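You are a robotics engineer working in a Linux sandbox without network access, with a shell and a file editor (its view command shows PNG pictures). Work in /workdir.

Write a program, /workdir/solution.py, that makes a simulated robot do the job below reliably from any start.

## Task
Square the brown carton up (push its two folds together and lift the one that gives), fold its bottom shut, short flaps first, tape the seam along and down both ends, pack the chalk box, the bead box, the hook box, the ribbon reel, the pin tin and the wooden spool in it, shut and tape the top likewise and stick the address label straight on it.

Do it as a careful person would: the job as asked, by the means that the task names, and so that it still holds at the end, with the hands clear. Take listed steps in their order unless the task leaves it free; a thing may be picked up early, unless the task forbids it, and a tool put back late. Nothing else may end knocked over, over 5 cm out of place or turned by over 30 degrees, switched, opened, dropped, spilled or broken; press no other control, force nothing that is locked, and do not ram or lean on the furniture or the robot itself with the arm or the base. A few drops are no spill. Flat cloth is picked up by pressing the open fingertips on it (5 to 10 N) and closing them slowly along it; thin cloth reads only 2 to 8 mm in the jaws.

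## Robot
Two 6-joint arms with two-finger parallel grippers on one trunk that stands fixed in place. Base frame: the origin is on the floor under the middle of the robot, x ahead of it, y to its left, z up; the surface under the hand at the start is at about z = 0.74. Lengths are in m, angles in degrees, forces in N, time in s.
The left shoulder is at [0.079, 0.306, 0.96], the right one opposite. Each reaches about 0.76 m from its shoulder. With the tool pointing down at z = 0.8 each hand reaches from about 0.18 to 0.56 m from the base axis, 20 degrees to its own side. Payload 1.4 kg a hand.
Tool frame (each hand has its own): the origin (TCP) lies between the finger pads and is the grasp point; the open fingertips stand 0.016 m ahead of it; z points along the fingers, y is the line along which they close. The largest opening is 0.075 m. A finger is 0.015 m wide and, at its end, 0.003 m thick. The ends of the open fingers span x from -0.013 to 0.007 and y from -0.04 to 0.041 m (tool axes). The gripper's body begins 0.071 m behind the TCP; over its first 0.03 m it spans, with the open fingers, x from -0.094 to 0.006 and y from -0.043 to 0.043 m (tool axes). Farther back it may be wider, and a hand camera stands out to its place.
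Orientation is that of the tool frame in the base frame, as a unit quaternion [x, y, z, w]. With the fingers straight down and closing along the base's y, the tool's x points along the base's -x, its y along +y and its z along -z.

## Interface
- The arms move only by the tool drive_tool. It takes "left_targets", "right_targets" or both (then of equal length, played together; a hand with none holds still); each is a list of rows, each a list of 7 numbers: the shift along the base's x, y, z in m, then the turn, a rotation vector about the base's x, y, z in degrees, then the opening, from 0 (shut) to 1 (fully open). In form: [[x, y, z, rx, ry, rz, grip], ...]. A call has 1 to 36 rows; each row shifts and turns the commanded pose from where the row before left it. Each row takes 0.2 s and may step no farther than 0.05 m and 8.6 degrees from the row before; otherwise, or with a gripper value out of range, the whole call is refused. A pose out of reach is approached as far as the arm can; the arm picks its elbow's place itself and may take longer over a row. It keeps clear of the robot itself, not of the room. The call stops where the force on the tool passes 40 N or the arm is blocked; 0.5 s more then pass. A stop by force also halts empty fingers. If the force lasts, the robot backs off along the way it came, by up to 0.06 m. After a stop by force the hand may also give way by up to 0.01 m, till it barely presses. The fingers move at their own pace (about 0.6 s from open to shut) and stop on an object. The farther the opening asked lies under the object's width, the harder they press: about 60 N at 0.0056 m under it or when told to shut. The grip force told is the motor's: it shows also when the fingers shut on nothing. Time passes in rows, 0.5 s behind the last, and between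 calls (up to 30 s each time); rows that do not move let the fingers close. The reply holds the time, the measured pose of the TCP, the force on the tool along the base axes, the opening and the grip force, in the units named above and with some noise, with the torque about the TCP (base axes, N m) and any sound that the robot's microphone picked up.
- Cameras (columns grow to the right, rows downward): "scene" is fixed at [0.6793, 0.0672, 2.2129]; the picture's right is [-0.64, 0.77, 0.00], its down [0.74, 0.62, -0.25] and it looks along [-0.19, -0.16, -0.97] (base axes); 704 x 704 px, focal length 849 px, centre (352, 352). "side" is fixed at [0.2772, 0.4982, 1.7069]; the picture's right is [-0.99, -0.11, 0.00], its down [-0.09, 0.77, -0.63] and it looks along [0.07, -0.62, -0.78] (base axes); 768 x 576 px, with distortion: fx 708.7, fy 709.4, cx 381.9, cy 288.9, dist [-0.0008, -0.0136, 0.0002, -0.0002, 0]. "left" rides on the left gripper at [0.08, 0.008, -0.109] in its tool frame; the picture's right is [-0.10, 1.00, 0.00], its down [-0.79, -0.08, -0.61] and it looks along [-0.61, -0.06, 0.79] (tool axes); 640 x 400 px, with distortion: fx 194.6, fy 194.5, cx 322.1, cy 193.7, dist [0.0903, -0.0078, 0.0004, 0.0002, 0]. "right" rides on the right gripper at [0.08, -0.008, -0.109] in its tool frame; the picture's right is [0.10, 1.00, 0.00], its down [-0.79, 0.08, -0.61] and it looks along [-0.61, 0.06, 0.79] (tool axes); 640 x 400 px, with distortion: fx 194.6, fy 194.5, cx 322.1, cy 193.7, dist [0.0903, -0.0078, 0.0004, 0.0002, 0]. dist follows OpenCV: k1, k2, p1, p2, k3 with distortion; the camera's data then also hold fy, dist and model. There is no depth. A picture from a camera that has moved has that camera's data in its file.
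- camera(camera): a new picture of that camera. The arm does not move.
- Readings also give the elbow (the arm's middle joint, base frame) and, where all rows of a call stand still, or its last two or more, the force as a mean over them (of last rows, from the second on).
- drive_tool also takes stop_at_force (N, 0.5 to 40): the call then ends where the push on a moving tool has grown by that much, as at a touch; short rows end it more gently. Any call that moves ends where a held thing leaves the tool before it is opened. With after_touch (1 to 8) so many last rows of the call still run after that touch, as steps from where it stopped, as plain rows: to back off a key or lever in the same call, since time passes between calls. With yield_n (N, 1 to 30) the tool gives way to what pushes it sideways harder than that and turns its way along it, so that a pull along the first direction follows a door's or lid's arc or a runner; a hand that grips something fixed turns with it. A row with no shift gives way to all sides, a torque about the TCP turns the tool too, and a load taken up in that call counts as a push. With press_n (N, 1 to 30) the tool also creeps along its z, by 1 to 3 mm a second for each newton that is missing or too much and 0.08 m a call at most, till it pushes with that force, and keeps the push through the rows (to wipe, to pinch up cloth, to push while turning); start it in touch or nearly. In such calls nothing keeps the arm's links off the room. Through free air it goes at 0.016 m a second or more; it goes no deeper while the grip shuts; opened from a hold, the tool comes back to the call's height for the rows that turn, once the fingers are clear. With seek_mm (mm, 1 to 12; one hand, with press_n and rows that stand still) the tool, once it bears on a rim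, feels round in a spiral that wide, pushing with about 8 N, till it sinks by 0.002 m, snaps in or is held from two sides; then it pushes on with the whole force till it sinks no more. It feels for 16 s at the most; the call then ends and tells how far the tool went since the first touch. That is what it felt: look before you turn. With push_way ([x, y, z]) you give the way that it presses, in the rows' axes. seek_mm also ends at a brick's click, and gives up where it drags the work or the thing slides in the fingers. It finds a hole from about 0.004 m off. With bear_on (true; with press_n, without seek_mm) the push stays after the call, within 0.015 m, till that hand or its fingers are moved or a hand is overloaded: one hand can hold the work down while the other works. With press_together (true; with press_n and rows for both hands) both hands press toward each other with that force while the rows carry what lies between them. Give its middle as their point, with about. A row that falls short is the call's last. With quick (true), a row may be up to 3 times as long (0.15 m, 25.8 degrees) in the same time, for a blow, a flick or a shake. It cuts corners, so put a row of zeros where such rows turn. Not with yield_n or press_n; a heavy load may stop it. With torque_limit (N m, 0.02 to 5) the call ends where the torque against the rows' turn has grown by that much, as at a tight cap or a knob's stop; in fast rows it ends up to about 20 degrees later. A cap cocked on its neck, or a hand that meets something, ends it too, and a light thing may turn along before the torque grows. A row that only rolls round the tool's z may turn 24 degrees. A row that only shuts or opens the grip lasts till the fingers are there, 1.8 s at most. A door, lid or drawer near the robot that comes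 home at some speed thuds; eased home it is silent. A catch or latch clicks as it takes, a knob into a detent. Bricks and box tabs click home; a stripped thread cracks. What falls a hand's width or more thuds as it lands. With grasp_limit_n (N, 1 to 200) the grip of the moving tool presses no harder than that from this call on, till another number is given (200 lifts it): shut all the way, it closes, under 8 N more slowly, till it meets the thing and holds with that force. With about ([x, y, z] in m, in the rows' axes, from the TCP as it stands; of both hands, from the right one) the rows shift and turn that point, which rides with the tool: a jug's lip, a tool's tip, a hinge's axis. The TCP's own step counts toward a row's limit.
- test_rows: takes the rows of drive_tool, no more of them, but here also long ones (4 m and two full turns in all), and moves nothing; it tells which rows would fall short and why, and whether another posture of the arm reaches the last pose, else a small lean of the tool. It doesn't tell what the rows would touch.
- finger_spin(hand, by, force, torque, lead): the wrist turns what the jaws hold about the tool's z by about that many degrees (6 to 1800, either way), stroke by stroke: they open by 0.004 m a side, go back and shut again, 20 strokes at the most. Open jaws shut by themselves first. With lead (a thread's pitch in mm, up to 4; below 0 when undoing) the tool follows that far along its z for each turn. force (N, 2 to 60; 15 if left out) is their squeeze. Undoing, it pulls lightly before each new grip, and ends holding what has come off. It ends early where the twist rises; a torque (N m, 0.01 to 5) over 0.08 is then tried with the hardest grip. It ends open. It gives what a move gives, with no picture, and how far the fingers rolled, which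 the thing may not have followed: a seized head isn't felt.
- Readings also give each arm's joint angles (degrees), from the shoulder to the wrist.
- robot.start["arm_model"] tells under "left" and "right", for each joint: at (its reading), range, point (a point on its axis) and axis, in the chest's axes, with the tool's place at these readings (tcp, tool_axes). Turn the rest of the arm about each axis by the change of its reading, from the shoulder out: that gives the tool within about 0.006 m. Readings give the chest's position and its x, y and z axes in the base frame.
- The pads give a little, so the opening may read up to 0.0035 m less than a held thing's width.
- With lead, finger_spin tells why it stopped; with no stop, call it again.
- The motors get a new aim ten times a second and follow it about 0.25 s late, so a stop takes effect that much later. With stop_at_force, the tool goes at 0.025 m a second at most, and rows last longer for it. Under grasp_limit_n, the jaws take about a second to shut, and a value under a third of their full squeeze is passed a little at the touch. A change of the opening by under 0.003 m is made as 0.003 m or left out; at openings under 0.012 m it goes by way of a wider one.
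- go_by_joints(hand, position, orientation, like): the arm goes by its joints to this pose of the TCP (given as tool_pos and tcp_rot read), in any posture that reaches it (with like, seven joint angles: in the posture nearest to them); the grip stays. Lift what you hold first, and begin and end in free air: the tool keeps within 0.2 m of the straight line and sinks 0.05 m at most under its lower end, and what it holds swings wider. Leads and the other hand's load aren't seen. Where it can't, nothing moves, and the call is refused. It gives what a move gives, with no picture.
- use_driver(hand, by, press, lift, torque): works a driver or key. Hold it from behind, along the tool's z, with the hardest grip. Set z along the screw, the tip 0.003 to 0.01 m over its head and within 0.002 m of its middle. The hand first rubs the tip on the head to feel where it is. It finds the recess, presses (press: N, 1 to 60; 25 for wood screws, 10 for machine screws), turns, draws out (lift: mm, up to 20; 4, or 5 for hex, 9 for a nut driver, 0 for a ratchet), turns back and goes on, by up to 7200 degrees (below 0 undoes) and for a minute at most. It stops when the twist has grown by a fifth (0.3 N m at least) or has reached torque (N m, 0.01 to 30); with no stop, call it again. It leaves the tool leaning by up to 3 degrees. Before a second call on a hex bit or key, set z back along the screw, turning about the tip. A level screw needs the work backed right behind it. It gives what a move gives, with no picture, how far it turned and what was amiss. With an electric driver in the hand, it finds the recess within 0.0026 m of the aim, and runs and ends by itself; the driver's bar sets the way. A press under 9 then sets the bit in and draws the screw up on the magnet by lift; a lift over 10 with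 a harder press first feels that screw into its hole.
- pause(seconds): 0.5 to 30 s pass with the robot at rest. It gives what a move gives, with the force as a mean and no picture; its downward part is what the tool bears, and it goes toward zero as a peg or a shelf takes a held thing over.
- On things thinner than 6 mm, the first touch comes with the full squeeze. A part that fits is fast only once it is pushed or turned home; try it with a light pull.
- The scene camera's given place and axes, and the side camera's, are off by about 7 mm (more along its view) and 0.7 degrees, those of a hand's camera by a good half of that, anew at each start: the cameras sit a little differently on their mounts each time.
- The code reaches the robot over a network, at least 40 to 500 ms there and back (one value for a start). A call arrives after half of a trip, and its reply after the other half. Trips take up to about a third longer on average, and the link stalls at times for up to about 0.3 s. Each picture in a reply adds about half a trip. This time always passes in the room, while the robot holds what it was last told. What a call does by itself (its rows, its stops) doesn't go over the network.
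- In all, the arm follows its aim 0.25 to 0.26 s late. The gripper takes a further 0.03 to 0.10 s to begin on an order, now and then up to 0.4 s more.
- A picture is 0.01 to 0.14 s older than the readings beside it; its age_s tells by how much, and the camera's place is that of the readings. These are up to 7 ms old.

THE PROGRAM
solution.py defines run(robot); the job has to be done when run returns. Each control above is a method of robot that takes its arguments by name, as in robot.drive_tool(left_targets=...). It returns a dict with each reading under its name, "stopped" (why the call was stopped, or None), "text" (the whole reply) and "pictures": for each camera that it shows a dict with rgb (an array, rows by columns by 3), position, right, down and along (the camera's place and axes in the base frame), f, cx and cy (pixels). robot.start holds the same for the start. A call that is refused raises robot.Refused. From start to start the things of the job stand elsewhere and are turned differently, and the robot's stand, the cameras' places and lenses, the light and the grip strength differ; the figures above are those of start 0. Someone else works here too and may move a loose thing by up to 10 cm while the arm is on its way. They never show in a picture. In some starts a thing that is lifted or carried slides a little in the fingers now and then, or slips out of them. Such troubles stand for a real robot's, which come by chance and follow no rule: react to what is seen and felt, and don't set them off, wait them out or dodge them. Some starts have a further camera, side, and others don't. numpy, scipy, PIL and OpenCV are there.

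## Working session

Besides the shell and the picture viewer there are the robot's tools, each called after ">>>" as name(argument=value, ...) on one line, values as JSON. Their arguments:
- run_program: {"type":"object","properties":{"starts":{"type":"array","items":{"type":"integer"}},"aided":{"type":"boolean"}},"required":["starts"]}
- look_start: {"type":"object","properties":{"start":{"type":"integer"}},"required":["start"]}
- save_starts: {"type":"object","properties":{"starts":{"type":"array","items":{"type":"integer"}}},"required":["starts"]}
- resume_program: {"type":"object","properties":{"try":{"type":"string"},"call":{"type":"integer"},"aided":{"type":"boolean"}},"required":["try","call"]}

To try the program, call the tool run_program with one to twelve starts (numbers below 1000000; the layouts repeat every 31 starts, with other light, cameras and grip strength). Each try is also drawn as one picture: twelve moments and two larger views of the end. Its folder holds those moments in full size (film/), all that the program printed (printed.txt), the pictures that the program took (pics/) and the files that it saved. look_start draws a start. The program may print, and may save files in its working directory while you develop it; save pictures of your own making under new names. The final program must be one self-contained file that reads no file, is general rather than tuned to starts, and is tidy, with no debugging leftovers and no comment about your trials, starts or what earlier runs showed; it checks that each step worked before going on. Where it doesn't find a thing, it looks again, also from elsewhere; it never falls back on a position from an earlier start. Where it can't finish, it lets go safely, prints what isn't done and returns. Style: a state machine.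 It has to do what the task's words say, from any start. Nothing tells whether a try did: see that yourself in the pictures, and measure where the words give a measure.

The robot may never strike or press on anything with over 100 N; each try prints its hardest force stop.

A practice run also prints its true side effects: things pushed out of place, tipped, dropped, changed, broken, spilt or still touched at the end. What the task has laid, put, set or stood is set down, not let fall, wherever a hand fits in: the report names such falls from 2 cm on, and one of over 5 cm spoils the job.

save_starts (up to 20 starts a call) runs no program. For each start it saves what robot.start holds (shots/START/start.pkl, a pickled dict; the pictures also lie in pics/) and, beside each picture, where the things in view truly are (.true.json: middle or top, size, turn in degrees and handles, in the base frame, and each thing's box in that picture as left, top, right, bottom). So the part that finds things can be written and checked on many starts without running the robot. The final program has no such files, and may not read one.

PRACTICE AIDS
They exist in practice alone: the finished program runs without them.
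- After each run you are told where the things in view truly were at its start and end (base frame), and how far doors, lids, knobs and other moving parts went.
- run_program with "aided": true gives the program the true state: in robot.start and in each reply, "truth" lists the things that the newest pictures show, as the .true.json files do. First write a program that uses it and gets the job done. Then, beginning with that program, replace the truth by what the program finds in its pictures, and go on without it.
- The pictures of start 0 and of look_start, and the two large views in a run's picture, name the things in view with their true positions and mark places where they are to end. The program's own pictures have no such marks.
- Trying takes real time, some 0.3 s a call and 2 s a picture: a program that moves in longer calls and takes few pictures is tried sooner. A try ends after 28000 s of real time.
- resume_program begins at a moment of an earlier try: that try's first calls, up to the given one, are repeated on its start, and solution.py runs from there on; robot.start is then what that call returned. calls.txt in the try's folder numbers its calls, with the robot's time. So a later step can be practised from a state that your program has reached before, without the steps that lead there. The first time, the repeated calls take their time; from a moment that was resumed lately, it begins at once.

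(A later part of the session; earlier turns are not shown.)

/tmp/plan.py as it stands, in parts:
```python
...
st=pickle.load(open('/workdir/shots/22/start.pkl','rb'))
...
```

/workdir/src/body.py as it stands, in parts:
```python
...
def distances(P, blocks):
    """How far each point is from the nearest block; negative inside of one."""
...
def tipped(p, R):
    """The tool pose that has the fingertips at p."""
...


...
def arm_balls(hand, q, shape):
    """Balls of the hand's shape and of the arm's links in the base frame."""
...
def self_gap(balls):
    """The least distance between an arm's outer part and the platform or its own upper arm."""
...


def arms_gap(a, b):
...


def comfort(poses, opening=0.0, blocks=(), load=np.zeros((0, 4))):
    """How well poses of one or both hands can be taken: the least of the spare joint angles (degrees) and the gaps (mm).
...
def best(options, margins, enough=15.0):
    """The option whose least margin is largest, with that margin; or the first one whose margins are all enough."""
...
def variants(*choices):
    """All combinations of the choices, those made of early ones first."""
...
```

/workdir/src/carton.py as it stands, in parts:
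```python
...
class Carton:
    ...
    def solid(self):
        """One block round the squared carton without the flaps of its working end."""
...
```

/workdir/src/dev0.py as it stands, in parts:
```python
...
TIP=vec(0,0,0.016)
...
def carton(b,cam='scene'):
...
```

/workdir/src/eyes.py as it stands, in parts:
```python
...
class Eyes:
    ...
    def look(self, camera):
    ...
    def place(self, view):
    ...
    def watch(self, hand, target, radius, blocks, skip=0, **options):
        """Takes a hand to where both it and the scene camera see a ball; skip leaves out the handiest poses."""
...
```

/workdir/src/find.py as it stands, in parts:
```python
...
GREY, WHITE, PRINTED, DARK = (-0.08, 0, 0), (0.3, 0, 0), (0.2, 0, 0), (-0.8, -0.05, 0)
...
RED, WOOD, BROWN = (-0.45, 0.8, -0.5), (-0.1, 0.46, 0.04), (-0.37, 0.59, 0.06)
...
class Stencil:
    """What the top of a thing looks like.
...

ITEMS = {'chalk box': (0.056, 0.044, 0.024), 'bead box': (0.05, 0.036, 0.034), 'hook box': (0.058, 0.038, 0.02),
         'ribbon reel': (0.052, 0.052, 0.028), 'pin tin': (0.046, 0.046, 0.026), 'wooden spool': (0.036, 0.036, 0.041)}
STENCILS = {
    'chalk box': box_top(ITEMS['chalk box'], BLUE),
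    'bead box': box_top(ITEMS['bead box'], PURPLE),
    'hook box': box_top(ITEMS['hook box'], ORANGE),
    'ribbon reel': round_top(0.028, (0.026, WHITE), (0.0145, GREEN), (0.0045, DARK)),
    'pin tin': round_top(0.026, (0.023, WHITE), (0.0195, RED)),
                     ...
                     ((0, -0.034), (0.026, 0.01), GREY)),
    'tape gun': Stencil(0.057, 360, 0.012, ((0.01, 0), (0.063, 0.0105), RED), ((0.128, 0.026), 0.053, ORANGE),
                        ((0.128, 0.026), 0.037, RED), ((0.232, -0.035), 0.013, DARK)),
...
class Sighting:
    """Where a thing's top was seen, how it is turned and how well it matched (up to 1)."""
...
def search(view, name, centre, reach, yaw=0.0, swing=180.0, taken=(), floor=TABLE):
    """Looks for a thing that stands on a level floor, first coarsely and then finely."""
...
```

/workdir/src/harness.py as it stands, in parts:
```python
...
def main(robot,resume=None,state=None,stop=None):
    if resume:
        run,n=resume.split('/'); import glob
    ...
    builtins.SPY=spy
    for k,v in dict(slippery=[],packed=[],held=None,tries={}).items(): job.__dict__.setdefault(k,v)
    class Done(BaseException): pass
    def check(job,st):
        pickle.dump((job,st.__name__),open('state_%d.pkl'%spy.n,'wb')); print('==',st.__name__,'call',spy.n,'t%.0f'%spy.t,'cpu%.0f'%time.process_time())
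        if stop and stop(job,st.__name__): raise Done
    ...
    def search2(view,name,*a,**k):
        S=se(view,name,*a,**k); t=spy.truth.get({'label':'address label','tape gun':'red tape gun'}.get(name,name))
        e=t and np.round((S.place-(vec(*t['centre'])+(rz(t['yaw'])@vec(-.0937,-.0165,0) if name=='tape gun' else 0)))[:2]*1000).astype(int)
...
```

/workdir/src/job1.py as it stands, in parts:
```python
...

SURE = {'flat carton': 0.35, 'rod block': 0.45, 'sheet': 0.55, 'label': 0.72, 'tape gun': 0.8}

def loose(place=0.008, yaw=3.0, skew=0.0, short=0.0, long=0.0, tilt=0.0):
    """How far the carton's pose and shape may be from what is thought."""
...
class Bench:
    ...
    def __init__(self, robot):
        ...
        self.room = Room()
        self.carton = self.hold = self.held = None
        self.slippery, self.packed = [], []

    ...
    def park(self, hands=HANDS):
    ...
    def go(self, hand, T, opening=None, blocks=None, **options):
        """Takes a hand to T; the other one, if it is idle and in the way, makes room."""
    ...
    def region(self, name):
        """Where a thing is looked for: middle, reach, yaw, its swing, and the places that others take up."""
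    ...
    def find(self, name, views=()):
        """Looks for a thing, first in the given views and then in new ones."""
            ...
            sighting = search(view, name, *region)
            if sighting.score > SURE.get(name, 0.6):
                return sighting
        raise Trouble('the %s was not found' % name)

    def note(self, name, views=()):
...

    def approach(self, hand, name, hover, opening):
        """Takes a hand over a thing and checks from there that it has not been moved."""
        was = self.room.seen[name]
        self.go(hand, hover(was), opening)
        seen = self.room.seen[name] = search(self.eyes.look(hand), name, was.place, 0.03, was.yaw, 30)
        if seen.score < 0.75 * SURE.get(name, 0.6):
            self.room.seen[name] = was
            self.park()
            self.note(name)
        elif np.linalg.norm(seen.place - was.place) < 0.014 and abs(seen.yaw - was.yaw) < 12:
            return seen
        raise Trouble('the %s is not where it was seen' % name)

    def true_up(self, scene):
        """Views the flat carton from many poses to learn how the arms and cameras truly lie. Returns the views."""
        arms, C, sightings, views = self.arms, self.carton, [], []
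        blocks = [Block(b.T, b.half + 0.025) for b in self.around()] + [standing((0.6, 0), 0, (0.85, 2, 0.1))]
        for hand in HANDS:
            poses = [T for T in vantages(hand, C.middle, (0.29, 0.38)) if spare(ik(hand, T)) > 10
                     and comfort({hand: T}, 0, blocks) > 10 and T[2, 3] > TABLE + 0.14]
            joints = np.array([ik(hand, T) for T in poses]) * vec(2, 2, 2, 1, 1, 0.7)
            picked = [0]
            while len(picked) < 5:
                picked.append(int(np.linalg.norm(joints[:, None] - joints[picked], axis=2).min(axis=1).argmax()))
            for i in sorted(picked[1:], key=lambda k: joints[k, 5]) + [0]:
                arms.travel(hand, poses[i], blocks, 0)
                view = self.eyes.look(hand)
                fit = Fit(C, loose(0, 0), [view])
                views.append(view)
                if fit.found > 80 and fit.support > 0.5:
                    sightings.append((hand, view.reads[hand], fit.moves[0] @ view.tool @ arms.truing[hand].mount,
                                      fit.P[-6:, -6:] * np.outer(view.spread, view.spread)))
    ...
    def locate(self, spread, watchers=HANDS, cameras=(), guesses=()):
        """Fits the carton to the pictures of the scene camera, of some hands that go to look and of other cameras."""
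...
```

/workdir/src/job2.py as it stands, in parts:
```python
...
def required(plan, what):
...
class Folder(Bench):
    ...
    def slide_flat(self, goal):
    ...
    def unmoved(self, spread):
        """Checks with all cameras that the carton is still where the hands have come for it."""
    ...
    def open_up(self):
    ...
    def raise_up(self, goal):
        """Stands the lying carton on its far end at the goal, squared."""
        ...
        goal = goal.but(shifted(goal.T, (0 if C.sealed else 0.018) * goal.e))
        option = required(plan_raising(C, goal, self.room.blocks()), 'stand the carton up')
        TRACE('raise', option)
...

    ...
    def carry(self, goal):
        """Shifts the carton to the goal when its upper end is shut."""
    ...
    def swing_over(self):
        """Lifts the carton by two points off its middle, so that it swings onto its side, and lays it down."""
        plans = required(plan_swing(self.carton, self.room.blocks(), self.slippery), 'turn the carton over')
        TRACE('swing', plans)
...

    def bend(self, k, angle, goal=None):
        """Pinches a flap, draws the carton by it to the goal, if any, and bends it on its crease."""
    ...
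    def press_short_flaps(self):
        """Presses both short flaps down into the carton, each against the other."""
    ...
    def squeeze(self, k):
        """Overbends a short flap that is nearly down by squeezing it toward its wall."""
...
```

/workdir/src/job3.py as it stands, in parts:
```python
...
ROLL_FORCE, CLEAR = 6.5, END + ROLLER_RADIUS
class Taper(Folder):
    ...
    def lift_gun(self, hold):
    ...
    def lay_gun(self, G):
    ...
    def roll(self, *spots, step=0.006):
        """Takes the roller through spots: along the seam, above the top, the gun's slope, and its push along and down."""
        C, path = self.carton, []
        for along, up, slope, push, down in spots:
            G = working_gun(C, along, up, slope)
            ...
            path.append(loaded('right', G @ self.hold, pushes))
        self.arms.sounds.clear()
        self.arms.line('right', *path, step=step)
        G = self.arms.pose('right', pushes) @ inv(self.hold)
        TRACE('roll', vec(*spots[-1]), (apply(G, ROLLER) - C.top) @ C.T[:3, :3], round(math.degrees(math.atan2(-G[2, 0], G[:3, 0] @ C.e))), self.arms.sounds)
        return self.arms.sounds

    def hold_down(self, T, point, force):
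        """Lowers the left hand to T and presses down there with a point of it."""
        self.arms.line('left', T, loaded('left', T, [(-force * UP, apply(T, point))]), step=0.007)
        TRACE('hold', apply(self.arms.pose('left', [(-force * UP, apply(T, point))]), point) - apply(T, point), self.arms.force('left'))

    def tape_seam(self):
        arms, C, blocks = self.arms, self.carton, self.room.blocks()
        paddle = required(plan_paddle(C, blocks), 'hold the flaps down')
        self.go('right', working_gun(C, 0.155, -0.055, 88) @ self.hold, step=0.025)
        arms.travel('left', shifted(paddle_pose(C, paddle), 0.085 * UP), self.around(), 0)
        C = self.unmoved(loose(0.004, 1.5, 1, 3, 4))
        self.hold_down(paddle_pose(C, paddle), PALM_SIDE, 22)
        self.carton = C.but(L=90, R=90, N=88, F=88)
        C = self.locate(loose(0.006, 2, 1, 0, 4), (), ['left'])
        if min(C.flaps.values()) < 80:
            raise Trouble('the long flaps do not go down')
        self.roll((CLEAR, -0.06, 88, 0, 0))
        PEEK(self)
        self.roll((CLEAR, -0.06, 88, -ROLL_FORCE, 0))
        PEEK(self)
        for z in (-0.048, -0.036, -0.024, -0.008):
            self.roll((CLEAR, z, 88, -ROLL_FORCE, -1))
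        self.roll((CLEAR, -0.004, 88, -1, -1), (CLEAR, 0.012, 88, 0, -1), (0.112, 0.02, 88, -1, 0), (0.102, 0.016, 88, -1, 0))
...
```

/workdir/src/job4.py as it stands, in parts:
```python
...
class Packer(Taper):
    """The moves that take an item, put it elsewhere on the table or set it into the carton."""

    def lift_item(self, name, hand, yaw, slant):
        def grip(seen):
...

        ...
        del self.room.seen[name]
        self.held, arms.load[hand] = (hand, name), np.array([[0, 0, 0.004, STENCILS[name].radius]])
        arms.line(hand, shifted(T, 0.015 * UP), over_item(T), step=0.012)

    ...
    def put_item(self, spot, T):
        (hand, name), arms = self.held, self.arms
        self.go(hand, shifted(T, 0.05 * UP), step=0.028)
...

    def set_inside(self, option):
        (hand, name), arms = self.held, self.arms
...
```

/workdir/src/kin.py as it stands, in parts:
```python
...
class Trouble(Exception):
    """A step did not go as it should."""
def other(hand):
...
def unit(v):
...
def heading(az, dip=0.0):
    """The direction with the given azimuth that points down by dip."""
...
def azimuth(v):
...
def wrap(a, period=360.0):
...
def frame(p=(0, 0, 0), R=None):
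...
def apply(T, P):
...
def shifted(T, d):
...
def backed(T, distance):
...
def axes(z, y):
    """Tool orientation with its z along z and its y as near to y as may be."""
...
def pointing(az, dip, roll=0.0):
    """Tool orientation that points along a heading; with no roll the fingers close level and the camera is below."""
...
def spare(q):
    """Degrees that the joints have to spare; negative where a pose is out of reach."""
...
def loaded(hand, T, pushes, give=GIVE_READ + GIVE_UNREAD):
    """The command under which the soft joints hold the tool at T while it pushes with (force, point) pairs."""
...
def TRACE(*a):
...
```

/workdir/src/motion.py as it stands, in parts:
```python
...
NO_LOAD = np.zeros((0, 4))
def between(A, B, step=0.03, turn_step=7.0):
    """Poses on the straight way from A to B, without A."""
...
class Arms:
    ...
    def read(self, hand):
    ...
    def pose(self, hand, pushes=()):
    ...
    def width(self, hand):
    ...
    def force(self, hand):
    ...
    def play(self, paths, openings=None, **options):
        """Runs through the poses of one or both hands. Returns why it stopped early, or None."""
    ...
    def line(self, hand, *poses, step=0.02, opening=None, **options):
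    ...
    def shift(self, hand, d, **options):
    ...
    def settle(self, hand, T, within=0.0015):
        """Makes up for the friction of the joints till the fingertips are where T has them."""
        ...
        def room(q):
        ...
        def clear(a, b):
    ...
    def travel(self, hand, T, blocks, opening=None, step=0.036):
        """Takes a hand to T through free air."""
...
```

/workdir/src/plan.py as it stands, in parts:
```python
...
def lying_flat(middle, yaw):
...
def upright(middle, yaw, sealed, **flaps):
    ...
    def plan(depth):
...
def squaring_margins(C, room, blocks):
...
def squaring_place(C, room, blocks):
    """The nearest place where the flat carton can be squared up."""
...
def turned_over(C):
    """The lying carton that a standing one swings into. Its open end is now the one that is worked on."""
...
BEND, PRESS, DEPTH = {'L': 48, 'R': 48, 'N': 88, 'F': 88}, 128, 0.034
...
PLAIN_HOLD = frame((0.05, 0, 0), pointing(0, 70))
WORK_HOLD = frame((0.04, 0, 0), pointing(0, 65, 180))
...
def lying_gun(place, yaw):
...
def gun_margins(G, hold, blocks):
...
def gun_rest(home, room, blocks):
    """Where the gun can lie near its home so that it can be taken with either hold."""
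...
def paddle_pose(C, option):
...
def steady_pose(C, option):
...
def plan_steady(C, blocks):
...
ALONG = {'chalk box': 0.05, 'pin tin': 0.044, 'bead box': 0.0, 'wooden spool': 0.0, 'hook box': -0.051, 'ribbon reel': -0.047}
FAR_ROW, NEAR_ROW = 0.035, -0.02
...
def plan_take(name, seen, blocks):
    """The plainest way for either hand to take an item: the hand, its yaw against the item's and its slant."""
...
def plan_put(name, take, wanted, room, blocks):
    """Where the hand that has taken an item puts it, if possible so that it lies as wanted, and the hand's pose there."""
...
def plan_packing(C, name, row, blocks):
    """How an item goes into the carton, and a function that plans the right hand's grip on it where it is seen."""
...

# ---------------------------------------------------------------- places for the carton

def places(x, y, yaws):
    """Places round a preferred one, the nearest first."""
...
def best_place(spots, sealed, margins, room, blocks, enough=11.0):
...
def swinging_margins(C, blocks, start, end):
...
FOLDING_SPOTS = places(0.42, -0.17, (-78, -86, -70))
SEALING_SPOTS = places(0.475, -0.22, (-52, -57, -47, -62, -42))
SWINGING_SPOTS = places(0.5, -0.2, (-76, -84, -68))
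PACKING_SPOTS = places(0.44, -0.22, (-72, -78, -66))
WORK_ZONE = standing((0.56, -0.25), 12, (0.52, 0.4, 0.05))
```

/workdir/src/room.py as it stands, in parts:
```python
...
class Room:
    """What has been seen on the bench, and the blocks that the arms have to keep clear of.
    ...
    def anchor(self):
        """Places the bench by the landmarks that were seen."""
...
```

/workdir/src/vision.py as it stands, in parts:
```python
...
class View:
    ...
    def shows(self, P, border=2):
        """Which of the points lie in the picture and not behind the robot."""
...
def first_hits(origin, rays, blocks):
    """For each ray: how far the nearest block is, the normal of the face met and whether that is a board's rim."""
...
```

View /workdir/v/a.png

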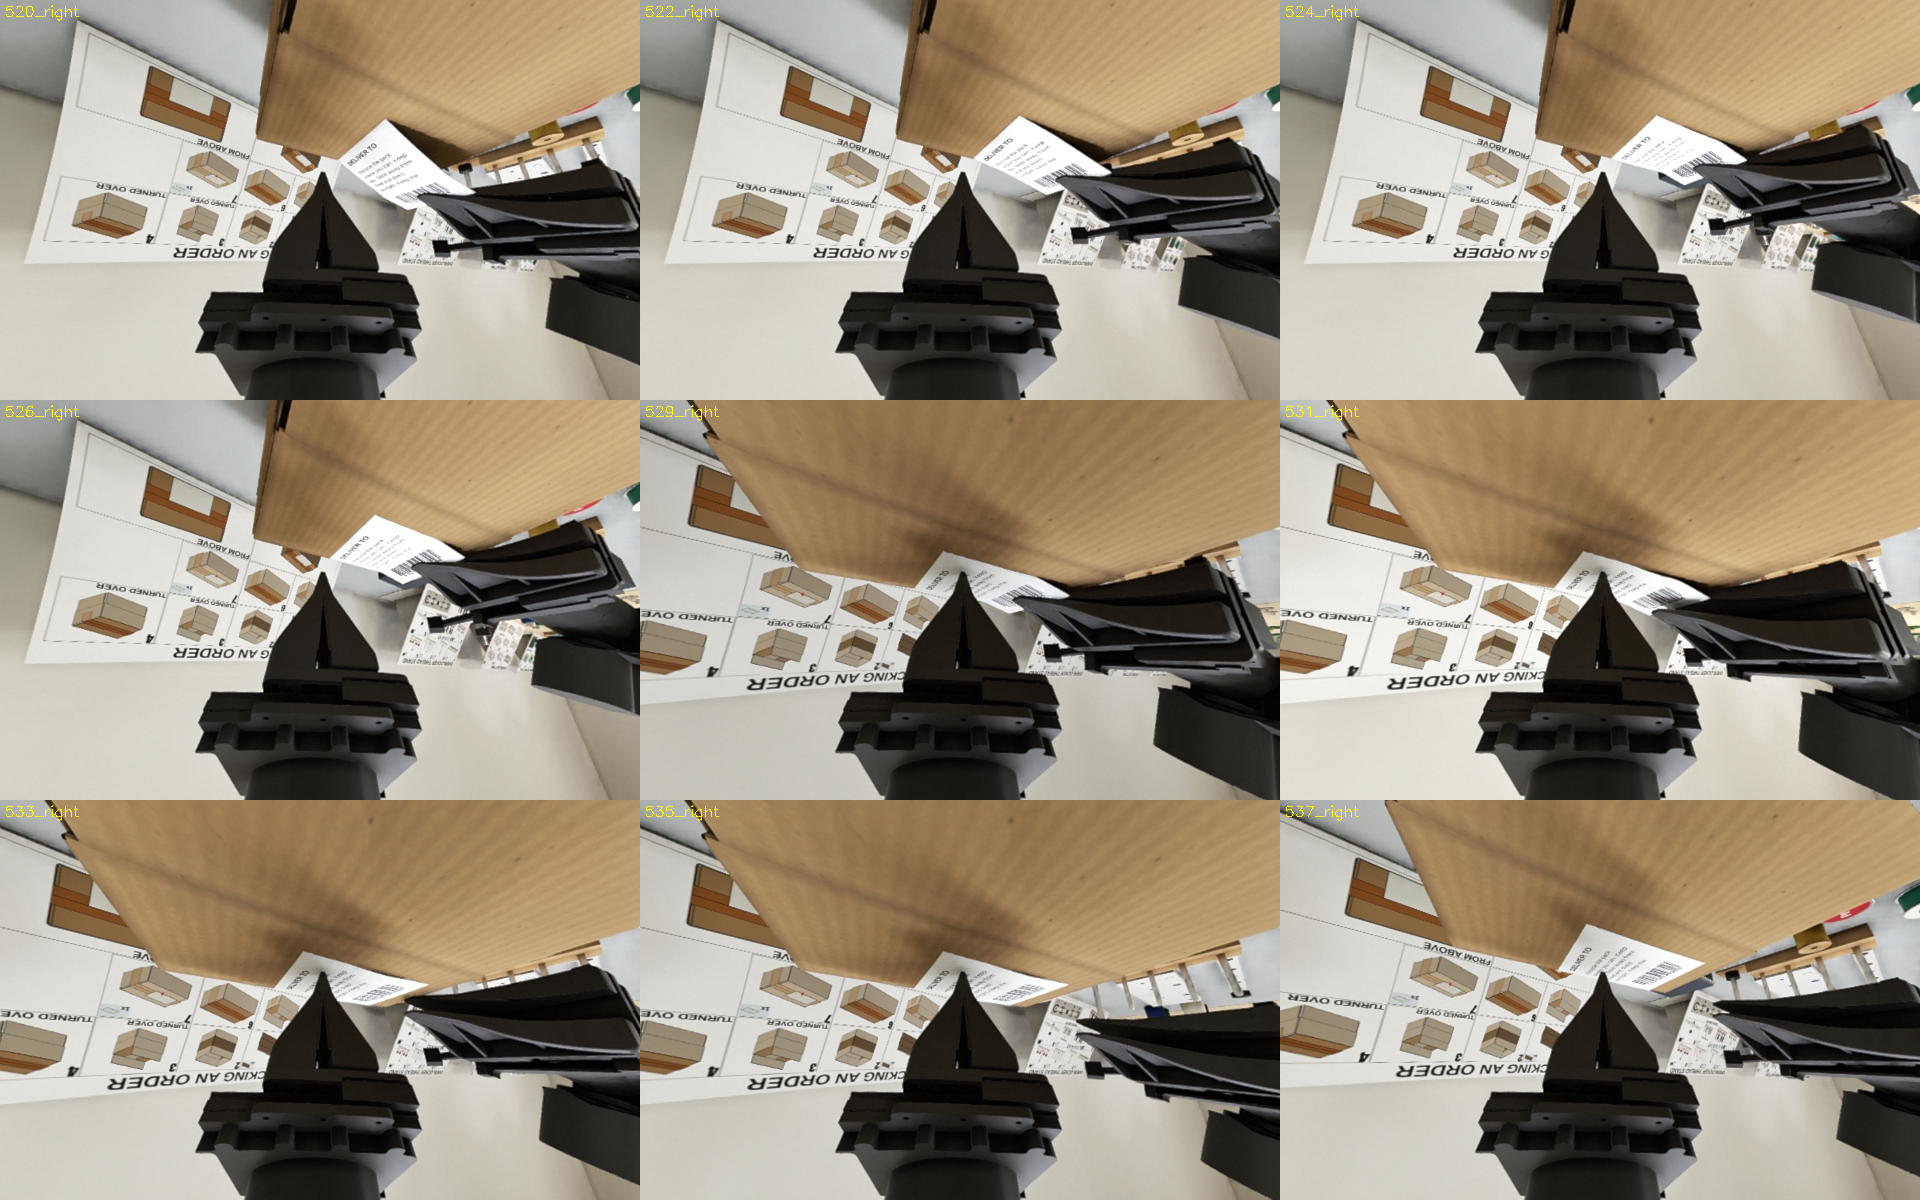

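```bash
cd /workdir
cat > src/job5.py <<'E'
from job4 import *


# ---------------------------------------------------------------- handling the label

class Labeller(Packer):
    """The moves that peel the label off its feeder and stick it on."""

    def peel(self):
        arms = self.arms
        hold = label_hold(*required(plan_label(self.room.seen['label'], self.carton, self.room.blocks('label')), 'take the label'))
        self.park(['right'])
        T = on_feeder(self.approach('left', 'label', lambda seen: over_label(on_feeder(seen) @ hold), 0.035)) @ hold
        ahead = unit(T[:3, 2] * (1, 1, 0))
        arms.line('left', shifted(T, -0.035 * ahead), step=0.012)
        arms.settle('left', arms.cmd['left'])
        arms.shift('left', 0.035 * ahead, step=0.008)
        arms.grip('left', 0, grasp_limit_n=60)
        PEEK(self, 'left')
        self.label, arms.load['left'] = hold, np.array([[*apply(inv(hold), (0.01, 0, -0.025)), 0.045]])
        for _ in range(4):
            arms.shift('left', 0.0175 * UP + 0.0035 * ahead, step=0.005)
            TRACE('peel', arms.force('left'), arms.width('left'), arms.sounds[-2:])
        arms.shift('left', 0.05 * UP)

    def see_label(self, name, L):
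        """Looks for the label near a pose with the scene camera and the right hand, if need be from several sides."""
        for skip in (0, 25, 50):
            self.eyes.watch('right', L[:3, 3], 0.08, self.around(), skip, distances=(0.24, 0.3))
            views = [self.eyes.look(camera) for camera in ('scene', 'right')]
            seen = max((search(view, name, L[:3, 3], 0.025, azimuth(L[:3, 0]), 24, floor=L[2, 3]) for view in views), key=lambda s: s.score)
            TRACE(name, seen.score, apply(inv(L), seen.place), seen.yaw - azimuth(L[:3, 0]))
            if seen.score > 0.55:
                return seen.T
        raise Trouble('the label is not to be seen over the carton')

    def lay_label(self):
        arms, hold = self.arms, self.label
        self.go('left', shifted(label_place(self.carton) @ hold, 0.075 * UP), step=0.02)
        goal = label_place(self.unmoved(loose(0.005, 2)))
        hanging = shifted(goal, 0.046 * UP - 0.008 * goal[:3, 0])
        T = hanging @ inv(self.see_label('hanging label', hanging)) @ goal @ hold
        C, R = self.carton, required(plan_dab(self.carton, T, self.room.blocks()), 'press the label on')
        arms.travel('right', dab(goal, R, (0.06, 0), 0.06), self.around(), 0)
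        arms.line('left', shifted(T, 0.07 * UP + 0.012 * C.e), shifted(T, 0.055 * UP + 0.012 * C.e), shifted(T, 0.005 * UP), step=0.005)
        PEEK(self, 'right')
        arms.line('right', dab(goal, R, (0.025, 0), 0.015), dab(goal, R, (0.025, 0)), dab(goal, R, (0.025, 0), 0, 10), step=0.007)
        self.label, arms.load['left'], self.labelled = None, NO_LOAD, True
        arms.grip('left', 0.012)
        arms.line('left', shifted(T, 0.008 * UP - 0.04 * C.e), shifted(T, 0.04 * UP - 0.07 * C.e), step=0.008)
        arms.line('right', dab(goal, R, (0.025, 0)), dab(goal, R, (0.025, 0), 0.05), step=0.012)

    def dab_label(self):
        """Presses the label on all over. Returns by how much it is askew."""
        C = self.carton
        L, R = self.see_label('stuck label', label_place(C)), required(plan_dab(C, None, self.room.blocks()), 'press the label on')
        spots = [(x, y) for x in (0.01, 0.03, 0.048, -0.01, -0.03, -0.048) for y in (0, -0.027, 0.027)]
        self.go('right', dab(L, R, spots[0], 0.04), 0)
        self.arms.line('right', *[dab(L, R, spot, *press) for spot in spots
                                  for press in ((0.008, 0), (0.003, 0), (0, 3), (0, 7), (0, 7), (0, 7), (0.002, 0), (0.008, 0))])
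        self.arms.shift('right', 0.04 * UP)
        return wrap(azimuth(L[:3, 0]) - C.yaw)
E
python - <<'E'
p='/workdir/src/plan.py'; s=open(p).read()
a=s.index('# ---------------------------------------------------------------- places for the carton')
s=s[:a]+'''# ---------------------------------------------------------------- poses for the label; its x runs away from the held end

def on_feeder(seen):
    return frame(seen.place, rz(seen.yaw + 90))


def label_place(C):
    return frame(C.top - 0.026 * C.f, rz(C.yaw))


def label_hold(swing, dip, side):
    return frame(vec(-0.048, 0, 0.006) - 0.006 * heading(swing), axes(heading(swing, dip), side * UP))


def over_label(T):
    return shifted(backed(T, 0.04), 0.07 * UP)


def plan_label(seen, C, blocks):
    around = blocks + [C.solid()]

    def margins(option):
        take, lay = (L @ label_hold(*option) for L in (on_feeder(seen), label_place(C)))
        for T in (take, backed(take, 0.035), over_label(take), shifted(take, 0.12 * UP), shifted(lay, 0.04 * UP - 0.07 * C.e)):
            yield comfort({'left': T}, 0.035, around)
        yield comfort({'left': shifted(lay, 0.005 * UP)}, 0, around) + 5

    return best(variants((0, -12, 12, -24, 24, -36, 36), (17, 24, 30), (1, -1)), margins, 8)


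def dab(L, R, spot, up=0.0, force=0.0):
    point = apply(L, (*spot, up))
    return loaded('right', tipped(point, R), [(-force * UP, point)])


def plan_dab(C, left, blocks):
    """How the right hand points while it presses the label on, with the left one at a pose or away."""
    def margins(R):
        for x in (0.06, -0.05 if left is None else 0.02):
            poses = {'right': tipped(apply(label_place(C), (x, 0, 0)), R)} | ({} if left is None else {'left': left})
            yield comfort(poses, 0, blocks + [C.solid()])

    return best((pointing(C.yaw + swing, dip) for swing, dip in variants((95, 110, 80), (75, 65, 55))), margins)


'''+s[a:]
open(p,'w').write(s)

p='/workdir/src/find.py'; s=open(p).read()
s=s.replace("""    'tape gun': Stencil""","""    'stuck label': label_top(0),
    'hanging label': label_top(-35),
    'tape gun': Stencil""")
s=s.replace("""ITEMS = {""","""def label_top(slope):
    return Stencil(0, 360, 0.001, ((0, 0), (0.069, 0.049), BROWN), ((0, 0), (0.057, 0.038), WHITE), slope=slope)


ITEMS = {""")
open(p,'w').write(s)

p='/workdir/src/job1.py'; s=open(p).read()
a=s.index('    def approach'); b=s.index('    def true_up')
s=s[:a]+'''    def approach(self, hand, name, hover, opening):
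        """Takes a hand over a thing and checks that it has not been moved, from there or else from elsewhere."""
        was = self.room.seen[name]
        self.go(hand, hover(was), opening)
        seen = search(self.eyes.look(hand), name, was.place, 0.03, was.yaw, 30)
        unclear = seen.score < 0.8 * SURE.get(name, 0.6)
        if unclear:
            self.park()
            seen = self.find(name)
        self.room.seen[name] = seen
        if np.linalg.norm(seen.place - was.place) > 0.014 or abs(seen.yaw - was.yaw) > 12:
            raise Trouble('the %s is not where it was seen' % name)
        if unclear:
            self.go(hand, hover(seen), opening)
        return seen

    def review(self):
        """Checks with the scene camera that the loose things in its sight are still in their places."""
        view = self.eyes.look('scene')
        for name in [n for n in ('tape gun', 'label', *ITEMS) if n in self.room.seen]:
            was, eye = self.room.seen[name], view.T[:3, 3]
            P = np.array([apply(was.T, (*p, 0)) + d for p, _, _ in STENCILS[name].parts for d in 0.025 * SHELL[SHELL[:, 2] == 0][::3]])
            far = np.linalg.norm(P - eye, axis=1, keepdims=True)
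            if view.shows(P).all() and first_hits(eye, (P - eye) / far, self.carton.blocks())[0].min() > 8:
                sure = SURE.get(name, 0.6)
                if search(view, name, was.place, 0.004, was.yaw, 0).score < 0.75 * sure:
                    seen = search(view, name, *self.region(name))
                    TRACE('review', name, seen.score, seen.place - was.place)
                    self.room.seen[name] = seen if seen.score > sure else was

'''+s[b:]
s=s.replace('''            if sighting.score > SURE.get(name, 0.6):
                return sighting
''','''            if sighting.score > SURE.get(name, 0.6):
                yaw = self.room.seen.get(name, sighting).yaw
                return Sighting(sighting.score, sighting.place, yaw + wrap(sighting.yaw - yaw, STENCILS[name].period or 1e-6))
''')
s=s.replace("self.carton = self.hold = self.held = None","self.carton = self.hold = self.held = self.label = None")
open(p,'w').write(s)

p='/workdir/src/job3.py'; s=open(p).read()
a=s.index("        self.roll((CLEAR, -0.06, 88, 0, 0))")
s=s[:a]+'''        arms.sounds.clear()
        self.roll((CLEAR, -0.06, 88, 0, 0), (CLEAR, -0.06, 88, -ROLL_FORCE, 0))
        first = sum(self.roll((CLEAR, z, 88, -ROLL_FORCE, -1)) for z in (-0.048, -0.036, -0.024, -0.008))
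        top = self.roll((CLEAR, -0.004, 88, -1, -1), (CLEAR, 0.012, 88, 0, -1), (0.112, 0.02, 88, -1, 0), (0.102, 0.016, 88, -1, 0))
        top += sum(self.roll((along, 0.014, 88, -1, ROLL_FORCE)) for along in (0.102, 0.05))
        PEEK(self, 'left')
        steady = steady_pose(C, required(plan_steady(C, blocks), 'hold the carton'))
        arms.line('left', paddle_pose(C, paddle), shifted(paddle_pose(C, paddle), 0.04 * UP), step=0.01)
        if not first or not top or 'snap' in arms.sounds:
            raise Trouble('the tape has not taken hold')
        arms.travel('left', shifted(steady, 0.035 * UP), self.around())
        self.hold_down(shifted(steady, 0.004 * UP), TIP, 16)
        top += sum(self.roll((along, 0.014, slope, -1, ROLL_FORCE)) for along, slope in ((0, 78), (-0.04, 60), (-0.075, 52), (-0.104, 46)))
        PEEK(self)
        last = self.roll((-0.106, 0.014, 45, -1, 0), (-CLEAR - 0.004, 0.012, 40, -1, 0), (-CLEAR - 0.004, -0.012, 38, 0, 1))
        last += sum(self.roll((-CLEAR, z, 38, ROLL_FORCE, 1)) for z in (-0.012, -0.024, -0.036, -0.048, -0.058))
        whole = top >= 7 and last >= 2 and 'snap' not in arms.sounds
        PEEK(self, 'left')
        for slope in range(46, 75, 4):
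            if 'snap' not in arms.sounds:
                self.roll((-CLEAR, -0.056, slope, 2, 1))
        self.roll((-0.15, -0.05, 60, 0, 0), (-0.16, 0.05, 65, 0, 0), step=0.012)
        self.roll((-0.02, 0.08, 70, 0, 0), step=0.02)
        arms.line('left', steady, shifted(steady, 0.045 * UP), step=0.01)
        TRACE('rips', first, top, last, len(arms.sounds))
        if not whole:
            raise Trouble('the tape does not run along the whole seam and down both ends')
'''
s=s.replace('''its push along and down."""''','''its push along and down.

        Returns how often the tape was heard coming off the roll."""''')
s=s.replace("        self.arms.sounds.clear()\n        self.arms.line('right', *path","        heard = len(self.arms.sounds)\n        self.arms.line('right', *path").replace("self.arms.sounds)\n        return self.arms.sounds","self.arms.sounds[heard:])\n        return self.arms.sounds[heard:].count('rip')")
open(p,'w').write(s)

p='/workdir/src/motion.py'; s=open(p).read()
s+='''
    def withdraw(self, hand, blocks):
        """Takes a hand out of tight quarters, by short straight moves that gain the most room."""
        shape, beside = self.shape(hand), self.balls(other(hand))

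        def crowding(T):
            q = ik(hand, T)
            if spare(q) < 0:
                return math.inf
            balls = arm_balls(hand, q, shape)
            gaps = np.minimum(distances(balls[:, :3], blocks), balls[:, 2] - TABLE) - balls[:, 3]
            return (np.maximum(0.02 - np.append(gaps, [self_gap(balls) - 0.01, arms_gap(balls, beside) - 0.02] * 3), 0) ** 2).sum()

        for _ in range(7):
            T = self.pose(hand)
            if crowding(T) < 1e-4:
                break
            ways = [UP, -T[:3, 2]] + [heading(az, dip) for az in range(0, 360, 45) for dip in (0, -45)]
            way = min(ways, key=lambda d: sum(crowding(shifted(T, s * d)) for s in (0.01, 0.02, 0.03, 0.04)) * (1 - 0.15 * d[2]))
            self.play({hand: between(T, shifted(T, 0.03 * way), 0.01)})
'''
open(p,'w').write(s)
E
cat > src/job.py <<'E'
from job5 import *


# ---------------------------------------------------------------- the state machine

TRIES, ALL_TRIES = 5, 30


class Job(Labeller):
    """Each state does one step, checks it and returns the next state. After trouble it is entered anew."""

    def __init__(self, robot):
        super().__init__(robot)
        self.troubles = (Trouble, robot.Refused)
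        self.gun_home = self.slot = None
        self.guesses, self.seams, self.relays = [], 0, 0
        self.labelled = False

    def survey(self):
        self.carton, self.room = None, Room()
        self.park()
        scene = self.eyes.look('scene')
        flat = self.find('flat carton', [scene])
        scene.spread = vec(0, 0, 0.015, 0, 0, 0) + 1e-6
        fit = Fit(lying_flat(flat.place, flat.yaw), loose(0.012, 3), [scene])
        self.carton, self.eyes.scene_move = fit.shape, fit.moves[0] @ self.eyes.scene_move
        self.eyes.place(scene)
        for name in ('rod block', 'sheet'):
            self.note(name, [scene])
            self.room.anchor()
        views = self.true_up(scene)
        for name in ('rod block', 'tape gun', 'sheet', 'label', *ITEMS):
            self.note(name, views[:1])
            self.room.anchor()
        self.gun_home = self.room.seen['tape gun']
        return self.clear_bench

    def clear_bench(self):
        """Puts aside the items that lie where the carton will be worked on, or behind that place."""
        C = upright(*PACKING_SPOTS[0], True)
        for name in ITEMS:
            seen, blocks = self.room.seen[name], self.around(name)
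            if distances(seen.place[None], [WORK_ZONE])[0] < 0:
                margin, take = plan_take(name, seen, blocks)
                blocks += C.blocks() + [WORK_ZONE]
                further, put = plan_put(name, take, plan_packing(C, name, FAR_ROW, blocks)[1], self.room, blocks)
                if min(margin, further) > 0:
                    self.lift_item(name, *take)
                    self.put_item(*put)
        return self.make_room

    def make_room(self):
        self.park()
        self.review()
        C, blocks = self.locate(loose(0.01, 3, 3), ()), self.room.blocks()
        margin = min(squaring_margins(C, self.room, blocks))
        if margin < 6:
            better, goal = squaring_place(C, self.room, blocks)
            TRACE('slide', margin, better, goal.middle - C.middle, goal.yaw - C.yaw)
            if better > margin + 3:
                self.slide_flat(goal)
                self.locate(loose(0.01, 4))
        return self.square

    def square(self):
        self.guesses = [self.carton.but(skew=a) for a in (2, 25, 50, 78)]
        self.open_up()
        if self.locate(loose(0.006, 2, 8, 3, 3)).skew < 55:
            raise Trouble('the carton has folded up again')
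        return self.stand

    def spot(self, spots, margins, what, sealed=False):
        goal = required(best_place(spots, sealed or self.carton.sealed, margins, self.room, self.room.blocks()), what)
        TRACE('goal', goal.middle, goal.yaw)
        return goal

    def stand(self):
        C = self.carton
        self.review()
        if C.w[2] < 0.5:
            spots, margins = (PACKING_SPOTS, packing_margins) if C.sealed else (FOLDING_SPOTS, short_flap_margins)
            goal = self.spot(spots, margins, 'stand the carton up')
            self.guesses = [C, goal]
            self.raise_up(goal)
            self.locate(loose(0.008, 3, 4, 3, 4))
        return self.fetch if C.sealed else self.fold_short

    def fold_short(self):
        for k in 'NF':
            if self.carton.flaps[k] > 3.5 and min(self.carton.flaps[s] for s in 'LR') < 12:
                self.bend(k, -10)
                self.locate(loose(0.008, 3, 3, 2, 5))
        for k in 'RL':
            if self.carton.flaps[k] < 14:
                self.bend(k, BEND[k])
                if self.locate(loose(0.008, 3, 3, 8, 2)).flaps[k] < 14:
                    raise Trouble('a short flap has not bent')
        if min(self.carton.flaps[k] for k in 'LR') < 58:
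            self.press_short_flaps()
            self.locate(loose(0.008, 3, 3, 8, 2))
        return self.crease_short

    def crease_short(self):
        for k in 'RLRLRL':
            if self.carton.flaps[k] < 86:
                self.squeeze(k)
                if min(self.carton.flaps[s] for s in 'LR') >= 86:
                    self.locate(loose(0.008, 3, 2, 6, 2))
        if min(self.carton.flaps[k] for k in 'LR') < 85:
            raise Trouble('the short flaps do not stay down')
        return self.fold_long

    def fold_long(self):
        self.review()
        goal = self.spot(SEALING_SPOTS, sealing_margins, 'tape the seam')
        for k in 'NF':
            if self.carton.flaps[k] < 28:
                self.bend(k, BEND[k], goal)
                if self.locate(loose(0.01, 4, 1.5, 3, 8)).flaps[k] < 28:
                    raise Trouble('a long flap has not bent')
        return self.take_gun

    def take_gun(self):
        if self.hold is None:
            seen = self.room.seen['tape gun']
            handy = min(gun_margins(lying_gun(seen.place, seen.yaw), WORK_HOLD, self.around('tape gun'))) > 3
            self.lift_gun(WORK_HOLD if handy else PLAIN_HOLD)
        if np.allclose(self.hold, WORK_HOLD):
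            return self.tape
        self.lay_gun(required(gun_rest(self.gun_home, self.room, self.around()), 'turn the tape gun round'))
        return self.take_gun

    def tape(self):
        if self.hold is None:
            return self.take_gun
        self.guesses = [self.carton, self.carton.but(**SHUT)]
        self.tape_seam()
        if min(self.locate(loose(0.008, 3, 1, 0, 6), ['left'], (), self.guesses).flaps.values()) < 80:
            raise Trouble('the tape does not hold the flaps down')
        self.seams += 1
        return self.rest_gun

    def rest_gun(self):
        if self.hold is not None:
            self.lay_gun(required(gun_rest(self.gun_home, self.room, self.around()), 'lay the tape gun down'))
        return self.return_gun if self.carton.sealed else self.turn_round

    def turn_round(self):
        self.review()
        end = self.spot(PACKING_SPOTS, packing_margins, 'pack the carton', True)
        self.carry(self.spot(SWINGING_SPOTS, lambda C, blocks: swinging_margins(C, blocks, self.carton, end), 'turn the carton over'))
        self.locate(loose(0.008, 3, 1))
        return self.lay_on_side

    def lay_on_side(self):
        self.guesses = [self.carton, turned_over(self.carton)]
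        self.swing_over()
        if not self.locate(loose(0.015, 4, 1.5, 1, 2), HANDS, (), self.guesses).sealed:
            raise Trouble('the carton has not swung over')
        return self.stand

    def fetch(self):
        """Takes the next item as it has to go into the carton, or first puts it where it can be taken so."""
        waiting = [name for name in ITEMS if name not in self.packed]
        if not waiting:
            self.locate(loose(0.008, 3, 1, 2, 2))
            return self.fold_short
        relays = []
        for name in waiting:
            seen, blocks = self.room.seen[name], self.around(name)
            row = NEAR_ROW if any(np.sign(ALONG[n]) == np.sign(ALONG[name]) for n in self.packed) else FAR_ROW
            self.slot, wanted = plan_packing(self.carton, name, row, blocks)
            margin, yaw = wanted(seen)
            if margin > 4:
                self.lift_item(name, 'right', yaw - seen.yaw, self.slot[2:4])
                return self.stow
            margin, take = plan_take(name, seen, blocks)
            further, put = plan_put(name, take, wanted, self.room, blocks)
            relays.append((min(margin + 3, further), (name, take, put)))
            if relays[-1][0] > 2.5:
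                break
        self.relays += 1
        if self.relays > 5 * len(ITEMS):
            raise Trouble('no place is found from which an item can be packed')
        name, take, put = required(max(relays, key=lambda r: r[0]), 'take an item')
        self.lift_item(name, *take)
        self.put_item(*put)
        return self.fetch

    def stow(self):
        if self.held:
            self.set_inside(self.slot)
        return self.fetch

    def return_gun(self):
        home = self.gun_home
        if self.hold is None:
            self.lift_gun(PLAIN_HOLD)
        self.lay_gun(lying_gun(home.place, home.yaw))
        self.park()
        self.note('tape gun')
        d, a = gap(self.room.seen['tape gun'].T, home.T)
        if d > 0.02 or a > 10:
            raise Trouble('the tape gun is not back in its place')
        return self.stick_label

    def stick_label(self):
        if not self.labelled:
            if self.label is None:
                self.peel()
            self.lay_label()
        return self.smooth_label

    def smooth_label(self):
        self.park(['left'])
        self.locate(loose(0.006, 2), ['right'])
        askew = self.dab_label()
        self.park()
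        print('Done.' if abs(askew) < 5 else 'Not done: the label is %.0f degrees askew.' % abs(askew))

    def free_hands(self):
        """Lets go of the carton, notes what has left the fingers and takes both hands into the open."""
        arms = self.arms
        if self.hold is not None and arms.width('right') < 0.012:
            self.hold, arms.weight['right'], arms.load['right'] = None, (0.0, TIP), NO_LOAD
        if self.held and arms.width(self.held[0]) < 0.012:
            self.held, arms.load[self.held[0]] = None, NO_LOAD
        for hand in HANDS:
            pinching = not len(arms.load[hand]) and arms.width(hand) > arms.opening[hand] + 0.0008
            arms.play({hand: [arms.pose(hand)] * 3}, {hand: min(OPEN, arms.width(hand) + 0.025)} if pinching else None)
        for hand in HANDS:
            arms.withdraw(hand, self.around())
        if self.held:
            self.put_back()
        self.park([h for h in HANDS if not len(arms.load[h])])

    def regroup(self, state):
        """Finds out how things stand after trouble, and returns the state to go on with."""
        self.free_hands()
        if state == self.survey:
            return state
        guesses = [C for C in (self.carton, *self.guesses) if max(abs(C.w[2]), abs(C.f[2])) > 0.9999]
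        C = self.locate(loose(0.012, 4, 1.5 if self.seams else 8, 8, 8), [h for h in HANDS if not len(self.arms.load[h])], (), guesses)
        self.review()
        for name in ('tape gun', *ITEMS):
            if name not in (*self.room.seen, *self.packed) and (name in ITEMS or self.hold is None):
                self.note(name)
        if C.w[2] < 0.5 and state != self.clear_bench:
            return self.stand if C.skew > 55 else self.make_room
        return state

    def give_up(self):
        for step in (self.free_hands, self.rest_gun, self.park):
            try:
                step()
            except self.troubles as trouble:
                print('While letting go:', trouble)
        steps = [('shutting and taping the bottom', self.seams > 0), *[('packing the ' + name, name in self.packed) for name in ITEMS],
                 ('shutting and taping the top', self.seams > 1), ('sticking the label on', self.labelled), ('tidying up', False)]
        print('Not done:', ', '.join(step for step, done in steps if not done) + '.')

    def run(self, state):
        in_a_row = in_all = 0
        upset = False
        while state:
            try:
                if upset:
                    state, upset = self.regroup(state), False
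                CHECKPOINT(self, state)
                self.guesses = [self.carton]
                state, in_a_row = state(), 0
            except self.troubles as trouble:
                print('Trouble in %s: %s' % (state.__name__, trouble))
                BLAME()
                upset, in_a_row, in_all = True, in_a_row + 1, in_all + 1
                if in_a_row >= TRIES or in_all >= ALL_TRIES:
                    return self.give_up()
E
python - <<'E'
p='/workdir/src/job4.py'; s=open(p).read()
s=s.replace("self.held, arms.load[hand] = (hand, name), ","self.held, arms.load[hand] = (hand, name, yaw, (*slant, 0)[:3]), ").replace("(hand, name), arms = self.held,","(hand, name, *_), arms = self.held,")
s=s.replace("    def set_inside",'''    def put_back(self):
        """Puts a held item on any free spot."""
        hand, name, yaw, slant = self.held
        self.put_item(*required(plan_put(name, (hand, yaw, slant), lambda spot: [20], self.room, self.around()), 'put an item down'))

    def set_inside''')
open(p,'w').write(s)
p='/workdir/src/job.py'; s=open(p).read()
s=s.replace("self.held, arms.load[self.held[0]] = None, NO_LOAD","arms.load[self.held[0]], self.held = NO_LOAD, None")
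open(p,'w').write(s)
p='/workdir/src/harness.py'; s=open(p).read()
s=s.replace("tries={})","label=None,labelled=False,guesses=[],seams=1,relays=0)").replace("    class Done","    job.troubles=(Trouble,robot.Refused)\n    builtins.BLAME=lambda: print('   at call',spy.n,'<'.join('%s:%d'%(f.name,f.lineno) for f in traceback.extract_tb(sys.exc_info()[2])[:0:-1]))\n    class Done")
s=s.replace("        pickle.dump((job,st.__name__),open('state_%d.pkl'%spy.n,'wb'));","        tr=job.troubles; job.troubles=None; pickle.dump((job,st.__name__),open('state_%d.pkl'%spy.n,'wb')); job.troubles=tr;")
s=s.replace("{'label':'address label',","{'label':'address label','stuck label':'address label','hanging label':'address label',")
open(p,'w').write(s)
E
tools/sol.sh 090_start16/467
```

```text
(no output)
```

>>> resume_program(try="090_start16", call=467, aided=true)

```text
start 16: the program ran to its end; ended at 1582 s after 345 calls; force stops 0; side effects: none; picture: runs/091_start16/film.png
truly, at the start (base frame, m): brown carton middle [0.431, -0.122, 0.742], turned -86.0 degrees; chalk box middle [0.266, 0.022, 0.752], turned -166.0 degrees; brown carton inside top [0.387, -0.125, 0.818], turned -86.0 degrees; bead box middle [0.279, 0.111, 0.757], turned 15.0 degrees; hook box middle [0.496, 0.079, 0.75], turned 34.0 degrees; ribbon reel middle [0.31, 0.235, 0.754], turned 18.0 degrees; pin tin middle [0.382, 0.17, 0.753], turned -86.0 degrees; wooden spool middle [0.418, 0.228, 0.76], turned -174.0 degrees; address label middle [0.594, 0.14, 0.815], turned -86.0 degrees; brown carton left bottom flap middle [0.344, -0.093, 0.748], turned to 0.0 degrees (shut 90.0, open 0.0); brown carton front bottom flap middle [0.343, -0.128, 0.742], turned to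 0.0 degrees (shut 90.0, open 0.0); spool rod middle [0.377, 0.305, 0.794], turned -86.0 degrees; brown carton left wall middle [0.429, -0.087, 0.748], turned to 2.0 degrees (shut 90.0, open 0.0); brown carton back bottom flap middle [0.353, -0.278, 0.751], turned to 0.0 degrees (shut 90.0, open 0.0); cone holder middle [0.284, 0.294, 0.757], turned -86.0 degrees; spool rod middle [0.418, 0.308, 0.794], turned -86.0 degrees
truly, at the end (base frame, m): brown carton middle [0.557, -0.178, 0.792], turned -53.0 degrees; chalk box middle [0.543, -0.228, 0.758], turned -51.0 degrees; bead box middle [0.521, -0.185, 0.76], turned 39.0 degrees; hook box middle [0.481, -0.137, 0.757], turned -51.0 degrees; ribbon reel middle [0.428, -0.174, 0.761], turned -41.0 degrees; pin tin middle [0.45, -0.248, 0.756], turned -24.0 degrees; wooden spool middle [0.479, -0.202, 0.764], turned 27.0 degrees; address label middle [0.594, 0.14, 0.815], turned -86.0 degrees; spool rod middle [0.377, 0.305, 0.794], turned -86.0 degrees; cone holder middle [0.276, 0.413, 0.757], turned -86.0 degrees; spool rod middle [0.418, 0.308, 0.794], turned -86.0 degrees; cone holder middle [0.272, 0.473, 0.757], turned -86.0 degrees; cone holder middle [0.28, 0.354, 0.757], turned -86.0 degrees; spool rod middle [0.46, 0.311, 0.794], turned -86.0 degrees; cone holder middle [0.284, 0.294, 0.757], turned -86.0 degrees; thread guide bar middle [0.357, 0.519, 0.746], turned -86.0 degrees
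truly, parts that move: brown carton left bottom flap turns from 90 (shut) to 0 (open) degrees: 0 at the start, 0 to 90 on the way, 89.7 at the end; brown carton front bottom flap turns from 90 (shut) to 0 (open) degrees: 0 at the start, 0 to 90.3 on the way, 90 at the end; brown carton left wall turns from 90 (shut) to 0 (open) degrees: 2 at the start, 2 to 88.2 on the way, 88.1 at the end; brown carton back bottom flap turns from 90 (shut) to 0 (open) degrees: 0 at the start, 0 to 90.3 on the way, 90 at the end; brown carton right bottom flap turns from 90 (shut) to 0 (open) degrees: 90 at the start, 89.7 to 90 on the way, 89.8 at the end; brown carton right wall turns from 90 (shut) to 0 (open) degrees: 87.4 at the start, 87.4 to 88.2 on the way, 88.1 at the end; brown carton left top flap turns from 90 (shut) to 0 (open) degrees: 0 at the start, 0 to 146.5 on the way, 90 at the end; brown carton front top flap turns from 90 (shut) to 0 (open) degrees: 0.8 at the start, -1.5 to 90.3 on the way, 90.2 at the end

    roll [ 0.1275 -0.036  88.     -6.5    -1.    ] [ 0.1274  0.001  -0.0422] 89 ['snap', 'rip']
    roll [ 0.1275 -0.024  88.     -6.5    -1.    ] [ 0.1274  0.001  -0.0294] 89 ['rip']
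    roll [ 0.1275 -0.008  88.     -6.5    -1.    ] [ 0.1272  0.0017 -0.0127] 89 ['rip']
    roll [ 0.102  0.016 88.    -1.     0.   ] [ 0.0877 -0.0019  0.0114] 91 []
    roll [ 0.102  0.014 88.    -1.     6.5  ] [0.088 0.003 0.012] 91 ['rip']
    roll [ 0.05   0.014 88.    -1.     6.5  ] [0.0504 0.0061 0.0121] 88 ['rip']
  peek@766 [0 0 2] y-53.0 t90 sk88 bB90 bT90 fT90 lT90 rT90 gun err(uvw) [-3  4  5] y-47.0 t90 | est y-30 t90
Trouble in tape: the tape has not taken hold
   at call 767 tape_seam:77<tape:137
  fit@776 sl (0.497 -0.224 -53) sk92 L91 R89 N91 F90 sup0.92 n338 | [0 1 2] y-53.0 t90 sk88 bT90 fT90 lB90 lT90 rT90
  fit@776 sl (0.496 -0.224 -53) sk92 L91 R92 N91 F89 sup0.91 n306 | [0 2 2] y-53.0 t90 sk88 bT90 fT90 lB90 lT90 rT90
  fit@776 sl (0.496 -0.224 -53) sk92 L91 R93 N91 F91 sup0.91 n342 | [-1  2  2] y-53.0 t90 sk88 bT90 fT90 lB90 lT90 rT90
== tape call 777 t1503 cpu23
  fit@782 slr (0.496 -0.225 -53) sk92 L91 R93 N87 F86 sup0.80 n268 | [-1  0  2] y-53.0 t90 sk88 bB90 bT90 fT90 lT90 rT90
    hold [-0.0035  0.0011 -0.0095] [-2.4  6.8 25.3]
  fit@785 sl (0.497 -0.227 -53) sk92 L90 R90 N85 F88 sup0.73 n226 | [ 0 -1  2] y-53.0 t90 sk88 bB90 bT90 fT90 lT90 rT90
    roll [ 0.1275 -0.06   88.     -6.5     0.    ] [ 0.1276  0.0003 -0.0661] 89 ['rip']
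    roll [ 0.1275 -0.048  88.     -6.5    -1.    ] [ 0.1276  0.0014 -0.0544] 89 ['rip']
    roll [ 0.1275 -0.036  88.     -6.5    -1.    ] [ 0.1273  0.0019 -0.0413] 89 ['snap', 'rip']
    roll [ 0.1275 -0.024  88.     -6.5    -1.    ] [ 0.1275  0.0024 -0.03  ] 89 ['rip']
    roll [ 0.1275 -0.008  88.     -6.5    -1.    ] [ 0.1271  0.002  -0.0133] 89 ['rip']
    roll [ 0.102  0.016 88.    -1.     0.   ] [ 0.0868 -0.0007  0.0119] 91 []
    roll [ 0.102  0.014 88.    -1.     6.5  ] [0.087  0.0041 0.0123] 91 ['rip']
    roll [ 0.05   0.014 88.    -1.     6.5  ] [0.047  0.0053 0.0122] 89 ['rip', 'rip']
  peek@794 [ 0 -1  2] y-53.0 t90 sk88 bB90 bT90 fT90 lT90 rT90 gun err(uvw) [-3  3  5] y-49.0 t90 | est y-17 t90
Trouble in tape: the tape has not taken hold
   at call 795 tape_seam:77<tape:137
  peek@805 [ 0 -1  2] y-53.0 t90 sk88 bB90 bT90 rT90 gun err(uvw) [1 2 6] y38.0 t1 | est y38 t2
Not done: shutting and taping the top, sticking the label on, tidying up.
END call 812 t1580 cpu24 mem139 [0.557, -0.178, 0.792] y-53.0 t90
```

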